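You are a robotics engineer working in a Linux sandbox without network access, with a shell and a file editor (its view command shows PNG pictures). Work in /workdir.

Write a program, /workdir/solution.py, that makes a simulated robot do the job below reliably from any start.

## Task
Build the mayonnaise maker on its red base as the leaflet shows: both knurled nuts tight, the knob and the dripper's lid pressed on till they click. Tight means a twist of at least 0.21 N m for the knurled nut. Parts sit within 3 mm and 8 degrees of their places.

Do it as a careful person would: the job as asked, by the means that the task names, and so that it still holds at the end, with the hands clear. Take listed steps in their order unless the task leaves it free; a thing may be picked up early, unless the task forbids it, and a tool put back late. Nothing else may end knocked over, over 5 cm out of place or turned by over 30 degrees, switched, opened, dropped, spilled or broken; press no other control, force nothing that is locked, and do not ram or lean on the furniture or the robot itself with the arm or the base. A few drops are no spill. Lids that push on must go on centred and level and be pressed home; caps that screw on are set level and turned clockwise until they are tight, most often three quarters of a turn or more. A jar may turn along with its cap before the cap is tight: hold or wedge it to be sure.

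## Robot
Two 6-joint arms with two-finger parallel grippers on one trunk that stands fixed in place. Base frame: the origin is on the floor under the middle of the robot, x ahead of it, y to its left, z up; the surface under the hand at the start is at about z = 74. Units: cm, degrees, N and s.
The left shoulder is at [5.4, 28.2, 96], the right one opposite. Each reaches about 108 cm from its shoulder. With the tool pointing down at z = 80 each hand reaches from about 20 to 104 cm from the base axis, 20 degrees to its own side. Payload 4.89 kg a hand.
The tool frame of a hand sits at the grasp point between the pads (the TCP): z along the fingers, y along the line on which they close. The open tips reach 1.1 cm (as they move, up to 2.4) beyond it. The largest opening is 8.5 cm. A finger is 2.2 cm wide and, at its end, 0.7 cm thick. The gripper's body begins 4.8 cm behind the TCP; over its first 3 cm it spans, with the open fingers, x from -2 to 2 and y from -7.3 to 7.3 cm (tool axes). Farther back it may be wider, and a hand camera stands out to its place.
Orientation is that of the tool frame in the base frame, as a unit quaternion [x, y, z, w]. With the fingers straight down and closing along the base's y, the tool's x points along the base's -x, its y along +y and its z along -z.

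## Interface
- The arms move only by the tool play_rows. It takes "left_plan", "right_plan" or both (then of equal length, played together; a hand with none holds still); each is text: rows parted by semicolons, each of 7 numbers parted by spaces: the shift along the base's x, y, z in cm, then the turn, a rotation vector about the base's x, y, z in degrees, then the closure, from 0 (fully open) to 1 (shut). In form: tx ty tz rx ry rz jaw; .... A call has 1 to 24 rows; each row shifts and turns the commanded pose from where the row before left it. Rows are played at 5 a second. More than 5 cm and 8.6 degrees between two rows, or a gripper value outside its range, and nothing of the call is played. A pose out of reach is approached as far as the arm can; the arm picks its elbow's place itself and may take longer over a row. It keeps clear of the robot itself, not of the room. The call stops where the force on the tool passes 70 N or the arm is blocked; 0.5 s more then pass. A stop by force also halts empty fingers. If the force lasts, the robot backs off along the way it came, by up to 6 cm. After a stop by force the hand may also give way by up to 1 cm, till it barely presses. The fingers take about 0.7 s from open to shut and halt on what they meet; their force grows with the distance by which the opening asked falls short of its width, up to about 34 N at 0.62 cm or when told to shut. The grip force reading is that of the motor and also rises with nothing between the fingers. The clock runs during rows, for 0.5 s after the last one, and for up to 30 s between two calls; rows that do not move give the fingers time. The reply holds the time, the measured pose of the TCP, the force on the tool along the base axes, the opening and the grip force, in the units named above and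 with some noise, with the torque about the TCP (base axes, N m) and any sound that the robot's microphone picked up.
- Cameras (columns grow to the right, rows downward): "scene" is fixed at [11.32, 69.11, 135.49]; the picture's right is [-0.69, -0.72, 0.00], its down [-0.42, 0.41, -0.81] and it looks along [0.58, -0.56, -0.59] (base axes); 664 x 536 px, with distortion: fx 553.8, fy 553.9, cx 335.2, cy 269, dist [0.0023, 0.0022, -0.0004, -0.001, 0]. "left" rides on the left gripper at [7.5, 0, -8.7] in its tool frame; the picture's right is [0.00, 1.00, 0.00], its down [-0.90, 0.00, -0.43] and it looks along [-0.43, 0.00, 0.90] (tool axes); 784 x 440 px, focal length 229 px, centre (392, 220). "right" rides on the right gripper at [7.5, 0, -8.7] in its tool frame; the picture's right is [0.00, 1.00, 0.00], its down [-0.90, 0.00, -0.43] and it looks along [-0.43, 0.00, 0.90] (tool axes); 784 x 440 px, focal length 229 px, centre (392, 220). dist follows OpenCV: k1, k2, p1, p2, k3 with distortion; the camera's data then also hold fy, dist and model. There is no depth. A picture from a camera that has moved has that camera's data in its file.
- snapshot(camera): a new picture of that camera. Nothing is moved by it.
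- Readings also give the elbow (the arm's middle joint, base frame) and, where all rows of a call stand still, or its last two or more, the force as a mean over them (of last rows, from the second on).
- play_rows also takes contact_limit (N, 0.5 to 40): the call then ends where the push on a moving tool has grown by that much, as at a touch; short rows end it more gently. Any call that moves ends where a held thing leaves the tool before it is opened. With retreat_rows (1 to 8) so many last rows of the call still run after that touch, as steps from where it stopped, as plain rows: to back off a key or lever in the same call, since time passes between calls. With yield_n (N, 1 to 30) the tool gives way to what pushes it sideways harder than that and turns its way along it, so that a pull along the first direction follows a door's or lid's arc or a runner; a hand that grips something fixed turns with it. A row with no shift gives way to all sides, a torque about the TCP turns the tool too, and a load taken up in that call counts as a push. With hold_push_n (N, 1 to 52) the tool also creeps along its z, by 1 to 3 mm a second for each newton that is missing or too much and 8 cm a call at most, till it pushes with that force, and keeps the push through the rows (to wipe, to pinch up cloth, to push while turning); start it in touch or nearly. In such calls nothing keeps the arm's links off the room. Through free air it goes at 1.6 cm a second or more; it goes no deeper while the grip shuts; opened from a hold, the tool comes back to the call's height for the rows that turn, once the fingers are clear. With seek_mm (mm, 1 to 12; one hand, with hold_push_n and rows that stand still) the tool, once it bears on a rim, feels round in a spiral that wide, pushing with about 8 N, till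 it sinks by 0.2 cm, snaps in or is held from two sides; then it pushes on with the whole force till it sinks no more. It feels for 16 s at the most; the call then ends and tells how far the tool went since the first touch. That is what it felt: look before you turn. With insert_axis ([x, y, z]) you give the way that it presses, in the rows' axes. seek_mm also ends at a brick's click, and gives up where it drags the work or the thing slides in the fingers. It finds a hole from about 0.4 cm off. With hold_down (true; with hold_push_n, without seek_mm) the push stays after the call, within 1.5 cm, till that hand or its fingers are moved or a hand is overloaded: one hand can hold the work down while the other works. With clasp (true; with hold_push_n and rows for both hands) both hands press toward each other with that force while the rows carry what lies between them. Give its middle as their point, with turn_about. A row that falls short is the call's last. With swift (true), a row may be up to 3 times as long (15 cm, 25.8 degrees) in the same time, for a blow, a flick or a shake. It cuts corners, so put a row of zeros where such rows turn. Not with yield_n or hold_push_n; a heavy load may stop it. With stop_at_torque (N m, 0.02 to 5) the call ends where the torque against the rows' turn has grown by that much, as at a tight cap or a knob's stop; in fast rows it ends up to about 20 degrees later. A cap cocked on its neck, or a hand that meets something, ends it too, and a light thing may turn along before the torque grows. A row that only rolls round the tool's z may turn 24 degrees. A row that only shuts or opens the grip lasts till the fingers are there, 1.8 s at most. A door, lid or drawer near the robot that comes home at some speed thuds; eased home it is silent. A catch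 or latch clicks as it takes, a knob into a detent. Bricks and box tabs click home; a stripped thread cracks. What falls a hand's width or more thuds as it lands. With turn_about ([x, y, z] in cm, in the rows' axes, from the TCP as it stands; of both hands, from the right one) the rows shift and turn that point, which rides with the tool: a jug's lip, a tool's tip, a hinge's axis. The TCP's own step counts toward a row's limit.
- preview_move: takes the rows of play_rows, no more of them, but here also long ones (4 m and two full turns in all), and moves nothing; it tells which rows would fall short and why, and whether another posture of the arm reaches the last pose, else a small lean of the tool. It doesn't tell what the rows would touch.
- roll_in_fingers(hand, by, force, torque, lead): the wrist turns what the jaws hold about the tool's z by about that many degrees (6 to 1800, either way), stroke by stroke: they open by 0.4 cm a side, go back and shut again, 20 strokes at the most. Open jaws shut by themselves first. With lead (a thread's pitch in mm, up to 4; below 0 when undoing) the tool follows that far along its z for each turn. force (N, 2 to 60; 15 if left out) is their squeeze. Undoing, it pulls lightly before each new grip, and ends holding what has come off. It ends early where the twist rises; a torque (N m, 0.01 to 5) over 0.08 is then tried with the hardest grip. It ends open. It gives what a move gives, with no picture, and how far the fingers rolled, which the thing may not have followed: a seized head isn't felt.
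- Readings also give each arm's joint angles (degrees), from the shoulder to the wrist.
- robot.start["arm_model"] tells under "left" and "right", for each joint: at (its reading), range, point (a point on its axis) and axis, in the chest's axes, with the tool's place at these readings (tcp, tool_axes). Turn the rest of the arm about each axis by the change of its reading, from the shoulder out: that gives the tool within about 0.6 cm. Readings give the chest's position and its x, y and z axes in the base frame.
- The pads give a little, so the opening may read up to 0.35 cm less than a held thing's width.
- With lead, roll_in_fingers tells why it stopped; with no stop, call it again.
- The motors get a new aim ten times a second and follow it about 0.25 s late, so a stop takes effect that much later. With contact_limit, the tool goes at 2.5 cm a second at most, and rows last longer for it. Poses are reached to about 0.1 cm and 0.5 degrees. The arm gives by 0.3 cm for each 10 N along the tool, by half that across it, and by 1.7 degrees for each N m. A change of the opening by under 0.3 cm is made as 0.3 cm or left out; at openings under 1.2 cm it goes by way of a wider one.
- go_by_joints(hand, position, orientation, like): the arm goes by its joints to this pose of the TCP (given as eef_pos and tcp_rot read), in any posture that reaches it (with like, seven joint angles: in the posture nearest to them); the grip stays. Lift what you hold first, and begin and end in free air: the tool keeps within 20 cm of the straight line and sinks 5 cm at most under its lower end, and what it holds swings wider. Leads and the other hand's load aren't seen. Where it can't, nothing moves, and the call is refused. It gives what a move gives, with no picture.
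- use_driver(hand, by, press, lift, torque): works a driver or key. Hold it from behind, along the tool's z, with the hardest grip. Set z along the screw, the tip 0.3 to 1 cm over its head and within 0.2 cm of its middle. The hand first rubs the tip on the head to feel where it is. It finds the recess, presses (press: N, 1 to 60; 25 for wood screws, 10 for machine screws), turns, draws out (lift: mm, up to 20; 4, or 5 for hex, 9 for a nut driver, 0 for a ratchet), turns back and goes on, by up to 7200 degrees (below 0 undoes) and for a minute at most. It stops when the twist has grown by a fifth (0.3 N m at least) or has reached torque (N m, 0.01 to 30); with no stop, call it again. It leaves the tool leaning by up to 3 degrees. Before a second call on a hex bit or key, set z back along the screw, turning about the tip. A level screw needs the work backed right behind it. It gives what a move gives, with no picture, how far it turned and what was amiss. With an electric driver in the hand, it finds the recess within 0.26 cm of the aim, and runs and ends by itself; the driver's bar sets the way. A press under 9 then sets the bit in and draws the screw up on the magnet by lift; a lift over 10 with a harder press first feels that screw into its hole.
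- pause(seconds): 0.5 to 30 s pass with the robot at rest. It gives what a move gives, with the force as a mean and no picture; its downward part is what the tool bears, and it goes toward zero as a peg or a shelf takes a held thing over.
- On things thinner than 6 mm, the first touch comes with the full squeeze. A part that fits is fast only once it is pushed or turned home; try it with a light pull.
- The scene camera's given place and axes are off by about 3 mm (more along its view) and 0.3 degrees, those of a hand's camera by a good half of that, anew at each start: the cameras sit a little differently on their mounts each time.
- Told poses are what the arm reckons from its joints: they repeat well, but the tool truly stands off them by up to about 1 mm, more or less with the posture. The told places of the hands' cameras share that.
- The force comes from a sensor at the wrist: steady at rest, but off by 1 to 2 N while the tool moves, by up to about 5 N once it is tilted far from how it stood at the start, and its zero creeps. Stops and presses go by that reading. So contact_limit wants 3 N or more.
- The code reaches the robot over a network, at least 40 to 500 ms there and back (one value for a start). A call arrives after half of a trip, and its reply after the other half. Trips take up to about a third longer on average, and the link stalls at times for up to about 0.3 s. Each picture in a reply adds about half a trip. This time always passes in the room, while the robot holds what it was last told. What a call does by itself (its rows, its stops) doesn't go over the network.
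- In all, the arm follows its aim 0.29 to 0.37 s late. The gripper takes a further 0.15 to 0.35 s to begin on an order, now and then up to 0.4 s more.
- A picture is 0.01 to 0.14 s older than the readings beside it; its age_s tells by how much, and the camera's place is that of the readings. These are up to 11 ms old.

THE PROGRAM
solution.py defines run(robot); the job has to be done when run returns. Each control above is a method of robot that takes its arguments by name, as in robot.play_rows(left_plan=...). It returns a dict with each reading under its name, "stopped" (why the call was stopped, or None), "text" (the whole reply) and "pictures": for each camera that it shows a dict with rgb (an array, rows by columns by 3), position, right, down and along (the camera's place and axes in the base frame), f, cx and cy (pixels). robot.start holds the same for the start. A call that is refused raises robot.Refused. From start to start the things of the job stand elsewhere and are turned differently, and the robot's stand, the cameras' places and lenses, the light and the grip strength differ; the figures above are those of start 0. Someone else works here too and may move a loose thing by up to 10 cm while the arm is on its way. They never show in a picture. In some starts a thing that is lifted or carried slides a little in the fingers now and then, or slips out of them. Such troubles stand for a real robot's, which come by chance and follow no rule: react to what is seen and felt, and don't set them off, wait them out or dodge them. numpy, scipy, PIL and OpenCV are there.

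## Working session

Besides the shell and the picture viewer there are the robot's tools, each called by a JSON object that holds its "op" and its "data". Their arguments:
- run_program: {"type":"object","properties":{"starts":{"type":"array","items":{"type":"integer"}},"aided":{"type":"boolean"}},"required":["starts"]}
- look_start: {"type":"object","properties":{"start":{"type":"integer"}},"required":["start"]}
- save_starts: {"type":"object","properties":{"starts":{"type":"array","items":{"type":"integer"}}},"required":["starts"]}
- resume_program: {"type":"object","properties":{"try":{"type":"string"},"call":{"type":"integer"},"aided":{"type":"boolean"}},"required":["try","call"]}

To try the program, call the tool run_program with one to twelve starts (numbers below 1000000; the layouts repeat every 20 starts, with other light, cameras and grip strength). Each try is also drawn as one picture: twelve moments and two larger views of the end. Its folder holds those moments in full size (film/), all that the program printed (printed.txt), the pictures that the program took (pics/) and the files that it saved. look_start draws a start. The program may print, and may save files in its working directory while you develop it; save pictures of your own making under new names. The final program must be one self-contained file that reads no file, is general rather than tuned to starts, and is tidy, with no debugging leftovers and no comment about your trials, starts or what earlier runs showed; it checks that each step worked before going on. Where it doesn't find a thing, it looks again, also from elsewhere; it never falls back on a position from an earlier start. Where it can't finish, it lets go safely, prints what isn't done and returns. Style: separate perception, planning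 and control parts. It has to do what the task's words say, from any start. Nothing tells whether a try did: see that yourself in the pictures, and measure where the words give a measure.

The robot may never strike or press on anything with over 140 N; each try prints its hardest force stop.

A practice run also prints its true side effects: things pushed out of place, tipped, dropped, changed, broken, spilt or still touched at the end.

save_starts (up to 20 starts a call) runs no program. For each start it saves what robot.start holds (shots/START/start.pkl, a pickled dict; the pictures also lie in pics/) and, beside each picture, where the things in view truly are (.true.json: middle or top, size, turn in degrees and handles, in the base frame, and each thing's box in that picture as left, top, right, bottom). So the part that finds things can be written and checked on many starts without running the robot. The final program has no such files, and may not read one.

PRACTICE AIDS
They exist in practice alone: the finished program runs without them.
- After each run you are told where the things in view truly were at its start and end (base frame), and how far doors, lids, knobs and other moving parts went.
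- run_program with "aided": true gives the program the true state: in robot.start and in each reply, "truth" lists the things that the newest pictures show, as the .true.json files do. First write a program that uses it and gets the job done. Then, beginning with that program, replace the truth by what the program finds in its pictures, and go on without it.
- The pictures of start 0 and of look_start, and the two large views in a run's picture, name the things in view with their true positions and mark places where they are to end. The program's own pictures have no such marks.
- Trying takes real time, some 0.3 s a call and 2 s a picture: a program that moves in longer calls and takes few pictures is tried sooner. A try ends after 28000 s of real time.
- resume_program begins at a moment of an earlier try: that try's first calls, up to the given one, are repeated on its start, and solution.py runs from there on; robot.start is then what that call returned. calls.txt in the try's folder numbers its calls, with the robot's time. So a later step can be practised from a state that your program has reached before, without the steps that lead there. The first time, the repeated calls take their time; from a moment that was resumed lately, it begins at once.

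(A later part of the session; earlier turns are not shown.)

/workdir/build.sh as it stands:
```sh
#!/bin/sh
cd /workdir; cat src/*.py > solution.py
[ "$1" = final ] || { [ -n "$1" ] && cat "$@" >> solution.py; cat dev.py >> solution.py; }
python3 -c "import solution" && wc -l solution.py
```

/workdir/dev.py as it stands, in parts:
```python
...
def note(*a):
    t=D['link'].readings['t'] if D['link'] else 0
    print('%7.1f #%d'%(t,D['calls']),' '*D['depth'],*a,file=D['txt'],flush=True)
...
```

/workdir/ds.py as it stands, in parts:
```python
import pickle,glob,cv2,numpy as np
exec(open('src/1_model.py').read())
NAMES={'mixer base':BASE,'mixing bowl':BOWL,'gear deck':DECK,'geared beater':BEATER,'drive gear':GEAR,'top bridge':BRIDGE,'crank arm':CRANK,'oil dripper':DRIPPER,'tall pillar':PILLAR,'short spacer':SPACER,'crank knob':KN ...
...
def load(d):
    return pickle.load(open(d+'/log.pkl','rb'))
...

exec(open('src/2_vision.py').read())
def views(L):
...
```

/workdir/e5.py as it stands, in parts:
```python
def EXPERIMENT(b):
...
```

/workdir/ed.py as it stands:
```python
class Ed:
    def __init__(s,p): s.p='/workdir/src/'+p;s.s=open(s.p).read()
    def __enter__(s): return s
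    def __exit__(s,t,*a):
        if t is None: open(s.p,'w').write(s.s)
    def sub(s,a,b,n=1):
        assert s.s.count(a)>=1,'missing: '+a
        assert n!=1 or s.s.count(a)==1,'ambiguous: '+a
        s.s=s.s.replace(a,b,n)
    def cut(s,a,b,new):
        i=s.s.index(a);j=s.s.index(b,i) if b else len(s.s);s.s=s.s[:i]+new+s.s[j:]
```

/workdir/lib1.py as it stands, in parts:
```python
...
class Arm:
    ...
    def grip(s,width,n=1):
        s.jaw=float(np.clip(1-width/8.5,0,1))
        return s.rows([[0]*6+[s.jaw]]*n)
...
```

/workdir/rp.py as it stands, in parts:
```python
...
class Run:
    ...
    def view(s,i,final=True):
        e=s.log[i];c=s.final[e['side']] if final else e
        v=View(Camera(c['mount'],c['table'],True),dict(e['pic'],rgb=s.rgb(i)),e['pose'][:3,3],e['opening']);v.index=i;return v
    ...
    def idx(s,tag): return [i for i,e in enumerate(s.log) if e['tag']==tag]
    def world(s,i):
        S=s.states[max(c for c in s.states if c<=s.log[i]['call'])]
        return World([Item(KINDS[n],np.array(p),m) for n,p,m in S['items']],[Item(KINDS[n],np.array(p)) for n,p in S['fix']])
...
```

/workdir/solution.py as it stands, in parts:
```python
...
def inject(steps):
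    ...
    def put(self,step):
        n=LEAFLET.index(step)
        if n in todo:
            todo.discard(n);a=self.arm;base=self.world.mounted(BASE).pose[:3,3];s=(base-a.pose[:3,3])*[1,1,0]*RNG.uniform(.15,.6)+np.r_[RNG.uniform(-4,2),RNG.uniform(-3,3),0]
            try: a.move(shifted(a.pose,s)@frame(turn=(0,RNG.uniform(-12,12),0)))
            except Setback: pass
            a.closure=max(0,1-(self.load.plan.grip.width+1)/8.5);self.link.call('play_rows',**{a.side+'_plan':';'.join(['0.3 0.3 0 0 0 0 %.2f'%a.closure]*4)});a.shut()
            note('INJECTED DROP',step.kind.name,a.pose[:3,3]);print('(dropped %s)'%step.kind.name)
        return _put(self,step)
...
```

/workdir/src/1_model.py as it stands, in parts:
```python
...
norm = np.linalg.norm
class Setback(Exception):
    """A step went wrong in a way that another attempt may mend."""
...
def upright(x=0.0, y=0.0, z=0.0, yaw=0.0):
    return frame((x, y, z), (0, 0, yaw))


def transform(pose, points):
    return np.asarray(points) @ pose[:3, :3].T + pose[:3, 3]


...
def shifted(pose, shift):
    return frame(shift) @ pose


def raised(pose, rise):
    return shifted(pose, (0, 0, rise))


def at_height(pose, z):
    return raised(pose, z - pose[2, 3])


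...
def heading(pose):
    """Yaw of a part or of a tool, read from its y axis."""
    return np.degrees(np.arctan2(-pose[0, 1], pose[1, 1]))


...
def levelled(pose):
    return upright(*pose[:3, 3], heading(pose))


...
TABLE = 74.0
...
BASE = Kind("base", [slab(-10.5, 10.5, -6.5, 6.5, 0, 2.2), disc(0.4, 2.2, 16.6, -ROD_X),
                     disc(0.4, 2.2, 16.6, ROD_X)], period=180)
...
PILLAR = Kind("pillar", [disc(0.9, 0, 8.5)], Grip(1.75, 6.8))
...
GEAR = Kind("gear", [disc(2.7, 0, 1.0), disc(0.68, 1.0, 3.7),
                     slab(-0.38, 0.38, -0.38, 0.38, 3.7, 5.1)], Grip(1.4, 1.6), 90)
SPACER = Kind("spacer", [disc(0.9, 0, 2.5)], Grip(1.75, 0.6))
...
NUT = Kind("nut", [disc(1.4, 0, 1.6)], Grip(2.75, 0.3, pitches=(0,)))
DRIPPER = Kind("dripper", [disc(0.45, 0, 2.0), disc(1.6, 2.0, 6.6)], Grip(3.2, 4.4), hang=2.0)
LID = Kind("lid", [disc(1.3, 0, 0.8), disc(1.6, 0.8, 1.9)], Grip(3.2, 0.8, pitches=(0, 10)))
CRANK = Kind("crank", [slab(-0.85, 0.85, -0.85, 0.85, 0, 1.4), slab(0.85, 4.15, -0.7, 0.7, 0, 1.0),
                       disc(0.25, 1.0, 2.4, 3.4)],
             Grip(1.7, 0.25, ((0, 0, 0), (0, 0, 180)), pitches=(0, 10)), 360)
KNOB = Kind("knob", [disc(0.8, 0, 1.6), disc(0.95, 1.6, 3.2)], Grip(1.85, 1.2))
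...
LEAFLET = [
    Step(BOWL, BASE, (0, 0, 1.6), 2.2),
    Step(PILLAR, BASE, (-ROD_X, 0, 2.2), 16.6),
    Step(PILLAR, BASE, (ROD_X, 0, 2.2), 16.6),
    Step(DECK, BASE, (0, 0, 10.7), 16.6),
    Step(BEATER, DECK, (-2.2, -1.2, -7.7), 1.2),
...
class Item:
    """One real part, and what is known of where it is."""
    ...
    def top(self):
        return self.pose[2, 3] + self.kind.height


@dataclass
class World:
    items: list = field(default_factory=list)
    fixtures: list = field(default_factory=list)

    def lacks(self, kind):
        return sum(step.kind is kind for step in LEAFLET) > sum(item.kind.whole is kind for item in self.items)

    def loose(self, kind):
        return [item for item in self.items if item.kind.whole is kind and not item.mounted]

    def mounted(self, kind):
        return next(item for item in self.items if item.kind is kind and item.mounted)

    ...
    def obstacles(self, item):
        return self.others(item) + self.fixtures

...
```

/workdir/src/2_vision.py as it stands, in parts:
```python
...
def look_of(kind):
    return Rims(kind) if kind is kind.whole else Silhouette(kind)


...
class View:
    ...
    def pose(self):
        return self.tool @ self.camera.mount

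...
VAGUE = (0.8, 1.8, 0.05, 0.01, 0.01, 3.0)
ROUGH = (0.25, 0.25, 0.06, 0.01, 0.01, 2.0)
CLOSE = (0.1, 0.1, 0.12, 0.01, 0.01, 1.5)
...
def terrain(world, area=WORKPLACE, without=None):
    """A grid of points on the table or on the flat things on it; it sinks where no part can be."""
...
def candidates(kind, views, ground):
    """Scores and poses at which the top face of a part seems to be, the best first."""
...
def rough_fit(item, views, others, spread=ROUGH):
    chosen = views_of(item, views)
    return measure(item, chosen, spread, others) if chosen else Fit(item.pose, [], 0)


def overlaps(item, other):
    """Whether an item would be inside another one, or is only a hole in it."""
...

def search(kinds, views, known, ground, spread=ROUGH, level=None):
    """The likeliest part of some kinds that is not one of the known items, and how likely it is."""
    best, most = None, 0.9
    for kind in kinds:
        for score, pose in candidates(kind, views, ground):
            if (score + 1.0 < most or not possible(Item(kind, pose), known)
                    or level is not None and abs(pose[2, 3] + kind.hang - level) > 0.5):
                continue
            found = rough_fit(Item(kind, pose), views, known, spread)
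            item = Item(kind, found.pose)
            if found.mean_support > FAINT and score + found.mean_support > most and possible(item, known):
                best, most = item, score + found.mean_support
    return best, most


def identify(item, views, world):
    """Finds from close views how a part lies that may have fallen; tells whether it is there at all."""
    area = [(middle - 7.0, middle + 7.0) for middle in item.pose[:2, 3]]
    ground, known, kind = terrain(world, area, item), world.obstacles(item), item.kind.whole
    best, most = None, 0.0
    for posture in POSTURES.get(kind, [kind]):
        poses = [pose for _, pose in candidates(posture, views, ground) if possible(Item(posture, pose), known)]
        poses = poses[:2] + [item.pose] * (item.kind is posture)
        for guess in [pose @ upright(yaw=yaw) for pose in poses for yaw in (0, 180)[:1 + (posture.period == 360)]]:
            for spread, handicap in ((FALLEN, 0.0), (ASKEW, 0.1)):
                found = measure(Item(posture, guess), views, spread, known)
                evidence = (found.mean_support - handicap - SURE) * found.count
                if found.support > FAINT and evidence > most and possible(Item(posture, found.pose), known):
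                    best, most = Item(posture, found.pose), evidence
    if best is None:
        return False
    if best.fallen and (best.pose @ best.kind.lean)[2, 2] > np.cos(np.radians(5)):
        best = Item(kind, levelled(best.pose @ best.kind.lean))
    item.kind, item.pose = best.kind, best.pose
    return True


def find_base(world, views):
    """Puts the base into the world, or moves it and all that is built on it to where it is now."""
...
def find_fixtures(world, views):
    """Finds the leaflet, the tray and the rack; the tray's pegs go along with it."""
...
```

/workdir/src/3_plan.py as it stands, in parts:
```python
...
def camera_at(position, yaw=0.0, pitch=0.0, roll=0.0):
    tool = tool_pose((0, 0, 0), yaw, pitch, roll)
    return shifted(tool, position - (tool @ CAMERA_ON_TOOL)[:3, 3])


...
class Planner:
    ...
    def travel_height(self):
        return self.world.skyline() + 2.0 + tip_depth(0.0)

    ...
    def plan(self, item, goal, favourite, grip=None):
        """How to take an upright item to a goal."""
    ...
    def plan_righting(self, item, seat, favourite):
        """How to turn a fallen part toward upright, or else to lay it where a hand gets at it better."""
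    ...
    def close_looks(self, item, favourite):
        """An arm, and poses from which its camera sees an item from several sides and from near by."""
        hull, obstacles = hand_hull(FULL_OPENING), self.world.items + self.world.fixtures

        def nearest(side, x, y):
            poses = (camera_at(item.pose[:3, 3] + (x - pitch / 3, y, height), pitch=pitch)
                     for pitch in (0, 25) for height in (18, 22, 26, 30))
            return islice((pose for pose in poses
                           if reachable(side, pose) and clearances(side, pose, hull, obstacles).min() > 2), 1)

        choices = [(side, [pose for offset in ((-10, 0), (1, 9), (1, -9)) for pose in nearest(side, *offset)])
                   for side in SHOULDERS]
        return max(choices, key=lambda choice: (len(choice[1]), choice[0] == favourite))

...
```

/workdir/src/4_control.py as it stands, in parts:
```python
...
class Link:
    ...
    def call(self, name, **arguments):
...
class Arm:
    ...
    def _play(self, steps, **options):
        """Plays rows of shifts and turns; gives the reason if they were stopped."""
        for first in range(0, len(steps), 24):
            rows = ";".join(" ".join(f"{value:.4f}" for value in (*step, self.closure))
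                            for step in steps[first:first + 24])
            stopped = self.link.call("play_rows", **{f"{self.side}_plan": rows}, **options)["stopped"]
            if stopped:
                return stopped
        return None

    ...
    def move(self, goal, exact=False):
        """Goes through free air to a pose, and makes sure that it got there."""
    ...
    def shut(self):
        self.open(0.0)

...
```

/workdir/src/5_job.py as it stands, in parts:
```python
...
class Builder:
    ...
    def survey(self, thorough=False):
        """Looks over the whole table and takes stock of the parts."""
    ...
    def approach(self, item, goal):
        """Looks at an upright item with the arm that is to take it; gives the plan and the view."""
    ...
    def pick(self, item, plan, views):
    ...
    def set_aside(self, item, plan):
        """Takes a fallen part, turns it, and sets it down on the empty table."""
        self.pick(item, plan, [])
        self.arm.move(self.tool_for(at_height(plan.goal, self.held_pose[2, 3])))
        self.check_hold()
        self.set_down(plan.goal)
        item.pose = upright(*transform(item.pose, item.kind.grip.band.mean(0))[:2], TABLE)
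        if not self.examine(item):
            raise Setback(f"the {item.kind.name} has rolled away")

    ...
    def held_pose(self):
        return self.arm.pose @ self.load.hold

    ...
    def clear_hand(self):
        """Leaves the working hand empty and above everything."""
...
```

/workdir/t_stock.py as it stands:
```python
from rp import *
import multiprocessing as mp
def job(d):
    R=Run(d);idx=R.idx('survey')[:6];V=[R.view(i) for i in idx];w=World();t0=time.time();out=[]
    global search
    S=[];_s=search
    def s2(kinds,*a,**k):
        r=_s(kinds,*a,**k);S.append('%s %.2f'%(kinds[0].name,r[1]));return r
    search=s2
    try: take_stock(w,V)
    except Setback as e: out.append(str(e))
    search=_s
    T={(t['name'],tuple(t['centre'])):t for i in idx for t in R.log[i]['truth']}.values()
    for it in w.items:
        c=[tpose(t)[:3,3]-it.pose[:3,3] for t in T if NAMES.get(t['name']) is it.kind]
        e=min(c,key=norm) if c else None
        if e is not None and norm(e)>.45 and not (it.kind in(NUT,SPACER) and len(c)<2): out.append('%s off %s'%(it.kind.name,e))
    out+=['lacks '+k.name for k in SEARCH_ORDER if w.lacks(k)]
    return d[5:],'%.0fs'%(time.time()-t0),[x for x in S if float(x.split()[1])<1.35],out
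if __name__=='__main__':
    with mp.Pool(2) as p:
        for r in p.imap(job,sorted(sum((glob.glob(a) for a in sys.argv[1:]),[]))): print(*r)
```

```bash
cd /workdir && python3 - <<'EOF'
from ed import Ed
with Ed('1_model.py') as e:
    e.sub('''        return self.pose[2, 3] + self.kind.height
''','''        return self.pose[2, 3] + self.kind.height

    def straighten(self, within):
        """Counts a fallen part as standing again if it leans by less than an angle."""
        if self.fallen and (self.pose @ self.kind.lean)[2, 2] > np.cos(np.radians(within)):
            self.kind, self.pose = self.kind.whole, levelled(self.pose @ self.kind.lean)
''')
with Ed('2_vision.py') as e:
    e.sub('''    if best.fallen and (best.pose @ best.kind.lean)[2, 2] > np.cos(np.radians(5)):
        best = Item(kind, levelled(best.pose @ best.kind.lean))
    item.kind, item.pose = best.kind, best.pose
''','''    item.kind, item.pose = best.kind, best.pose
    item.straighten(5.0)
''')
with Ed('3_plan.py') as e:
    e.sub('''self.world.items + self.world.fixtures

''','''self.world.obstacles(None)
        aim = np.r_[transform(item.pose, look_of(item.kind).marks).mean(0)[:2], item.pose[2, 3]]

''')
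    e.sub('camera_at(item.pose[:3, 3] + (x - pitch / 3','camera_at(aim + (x - pitch / 3')
    e.sub('((-10, 0), (1, 9), (1, -9))','((-10, 0), (-1, 9), (-1, -9))')
with Ed('5_job.py') as e:
    e.sub('''        item.pose = upright(*transform(item.pose, item.kind.grip.band.mean(0))[:2], TABLE)
''','''        item.straighten(20.0)
        item.pose = at_height(levelled(item.pose), TABLE)
''')
EOF
cat > inj.py <<'EOF'
import os
START=int(os.getcwd().rsplit('start',1)[1]) if 'start' in os.getcwd() else 0
RNG=np.random.default_rng(START)
def let_fall(self,vertical):
    a=self.arm;base=self.world.mounted(BASE).pose[:3,3];name=self.load.item.kind.name;s=np.zeros(3)
    if vertical: a.move(raised(a.pose,-RNG.uniform(0,.8)*(self.held_pose[2,3]-self.load.item.pose[2,3])))
    else: s=(base-self.held_pose[:3,3])*[1,1,0];a.move(shifted(a.pose,s*RNG.uniform(.1,.6)));s=s/norm(s)*.6
    a.closure=max(0,1-(self.load.plan.grip.width+1.5)/8.5);self.link.call('play_rows',**{a.side+'_plan':';'.join(['%.2f %.2f 0 0 0 0 %.2f'%(*s[:2],a.closure)]*4)})
    a.move(at_height(a.pose,max(a.pose[2,3],self.planner.travel_height())));a.shut()
    note('INJECTED DROP',name,vertical,a.pose[:3,3]);return name+'|'*vertical
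def inject(steps):
    _put=Builder.put;todo=set(steps)
    def put(self,step):
        n=LEAFLET.index(step)
        if n in todo: todo.discard(n);print('(dropped %s)'%let_fall(self,bool(RNG.random()<.35)))
        return _put(self,step)
    Builder.put=put
def drop_test(b):
    b.survey();kinds=[PILLAR,NUT,KNOB,LID,CRANK,SPACER,GEAR,NUT,PILLAR];k0=START%9
    for kind in (kinds[k0:]+kinds[:k0])[:globals().get('COUNT',7)]:
        note('=====',kind.name);seat=upright(*b.world.mounted(BASE).pose[:2,3],90);log=[]
        try:
            it=next(i for i in b.world.loose(kind)[::-1] if not i.fallen);b.pick(it,*b.approach(it,seat));log.append(let_fall(b,bool(RNG.random()<.3)))
        except (Setback,StopIteration) as e: log+=[kind.name,'PICK',str(e)[:40]]
        for attempt in range(3):
            try:
                b.clear_hand();b.survey(thorough=attempt>0)
                if b.world.lacks(kind): raise Setback('not found')
                it=max(b.world.loose(kind),key=lambda i:i.fallen);log.append(getattr(it.kind,'tilt','U'))
                for _ in range(5):
                    if not it.fallen: break
                    b.set_aside(it,b.planner.plan_righting(it,seat,b.arm.side));log.append(getattr(it.kind,'tilt','U'))
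                else: log.append('GAVE UP')
                break
            except Setback as e: log.append('!'+str(e)[-42:])
        print(*log)
EOF
cat > e6.py <<'EOF'
if START%2: EXPERIMENT=drop_test
else: inject([int(RNG.choice([4,5])),12,int(RNG.choice([1,2])),int(RNG.choice([6,7,10,13,14,15]))])
EOF
export OMP_NUM_THREADS=1 OPENBLAS_NUM_THREADS=1; python3 t_stock.py 'runs/023*' 'runs/018*' 2>&1 | cut -c1-150; ./build.sh inj.py e6.py
```

```text
018_start33 16s [] []
018_start34 15s [] []
018_start35 15s [] []
018_start36 15s [] ['lacks dripper']
018_start37 16s [] []
018_start38 15s [] []
018_start39 16s [] []
018_start40 15s [] []
018_start41 15s [] []
018_start42 15s [] []
018_start44 16s [] []
018_start45 15s [] []
023_start46 16s [] []
023_start47 15s [] []
023_start50 15s [] []
023_start51 16s [] []
023_start52 16s [] []
023_start53 15s [] []
023_start54 15s [] []
023_start55 15s [] []
023_start56 14s [] []
023_start57 15s [] []
2036 solution.py
```

```bash
cd /workdir && python3 - <<'EOF'
from rp import *
R=Run('runs/018_start36');idx=R.idx('survey')[:6];V=[R.view(i) for i in idx];w=World();find_base(w,V);find_fixtures(w,V)
print([(f.kind.name,f.pose[:3,3],round(heading(f.pose))) for f in w.fixtures])
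print([(t['name'],t['centre']) for t in R.log[idx[5]]['truth'] if 'dripper' in t['name'] or 'beater' in t['name']])
for s,p in candidates(DRIPPER,V,terrain(w)):
    f=rough_fit(Item(DRIPPER,p),V,w.fixtures);print('%.2f'%s,p[:3,3],np.array(f.shares),f.count,f.pose[:3,3],[o.kind.name for o in w.fixtures if overlaps(Item(DRIPPER,p),o)])
EOF
```

```text
[('leaflet', array([84.96, 33.  , 73.97]), 2), ('tray', array([ 70.89, -10.75,  73.99]), 91), ('rack', array([88.9 , -4.98, 74.08]), 106)]
[('geared beater', [87.4, 0.3, 80.8]), ('geared beater', [89.0, -5.5, 80.8]), ('oil dripper', [90.5, -10.7, 85.3]), ('dripper lid', [70.2, 20.0, 74.9])]
0.63 [ 89.   -10.6   82.08] [0.09 0.13] 114 [ 89.31 -10.77  82.09] []
```

```bash
cd /workdir && python3 - <<'EOF'
from ed import Ed
with Ed('2_vision.py') as e:
    e.sub('ROUGH = (','SOUGHT = (0.7, 0.7, 0.06, 0.01, 0.01, 2.0)\nROUGH = (')
    e.sub('def search(kinds, views, known, ground, spread=ROUGH, level=None):','def search(kinds, views, known, ground, spread=SOUGHT, level=None):')
EOF
sed -i 's/<1.35/<1.45/' t_stock.py; export OMP_NUM_THREADS=1 OPENBLAS_NUM_THREADS=1; python3 t_stock.py 'runs/023*' 'runs/018*' 2>&1 | cut -c1-150; ./build.sh inj.py e6.py
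```

```text
018_start33 16s [] []
018_start34 15s [] []
018_start35 16s [] []
018_start36 15s [] []
018_start37 16s [] []
018_start38 16s [] []
018_start39 17s [] []
018_start40 15s [] []
018_start41 15s [] []
018_start42 15s [] []
018_start44 16s [] []
018_start45 15s [] []
023_start46 16s [] []
023_start47 15s [] []
023_start50 15s [] []
023_start51 15s [] []
023_start52 16s [] []
023_start53 15s [] []
023_start54 15s [] []
023_start55 15s [] []
023_start56 15s [] []
023_start57 15s [] []
2037 solution.py
```

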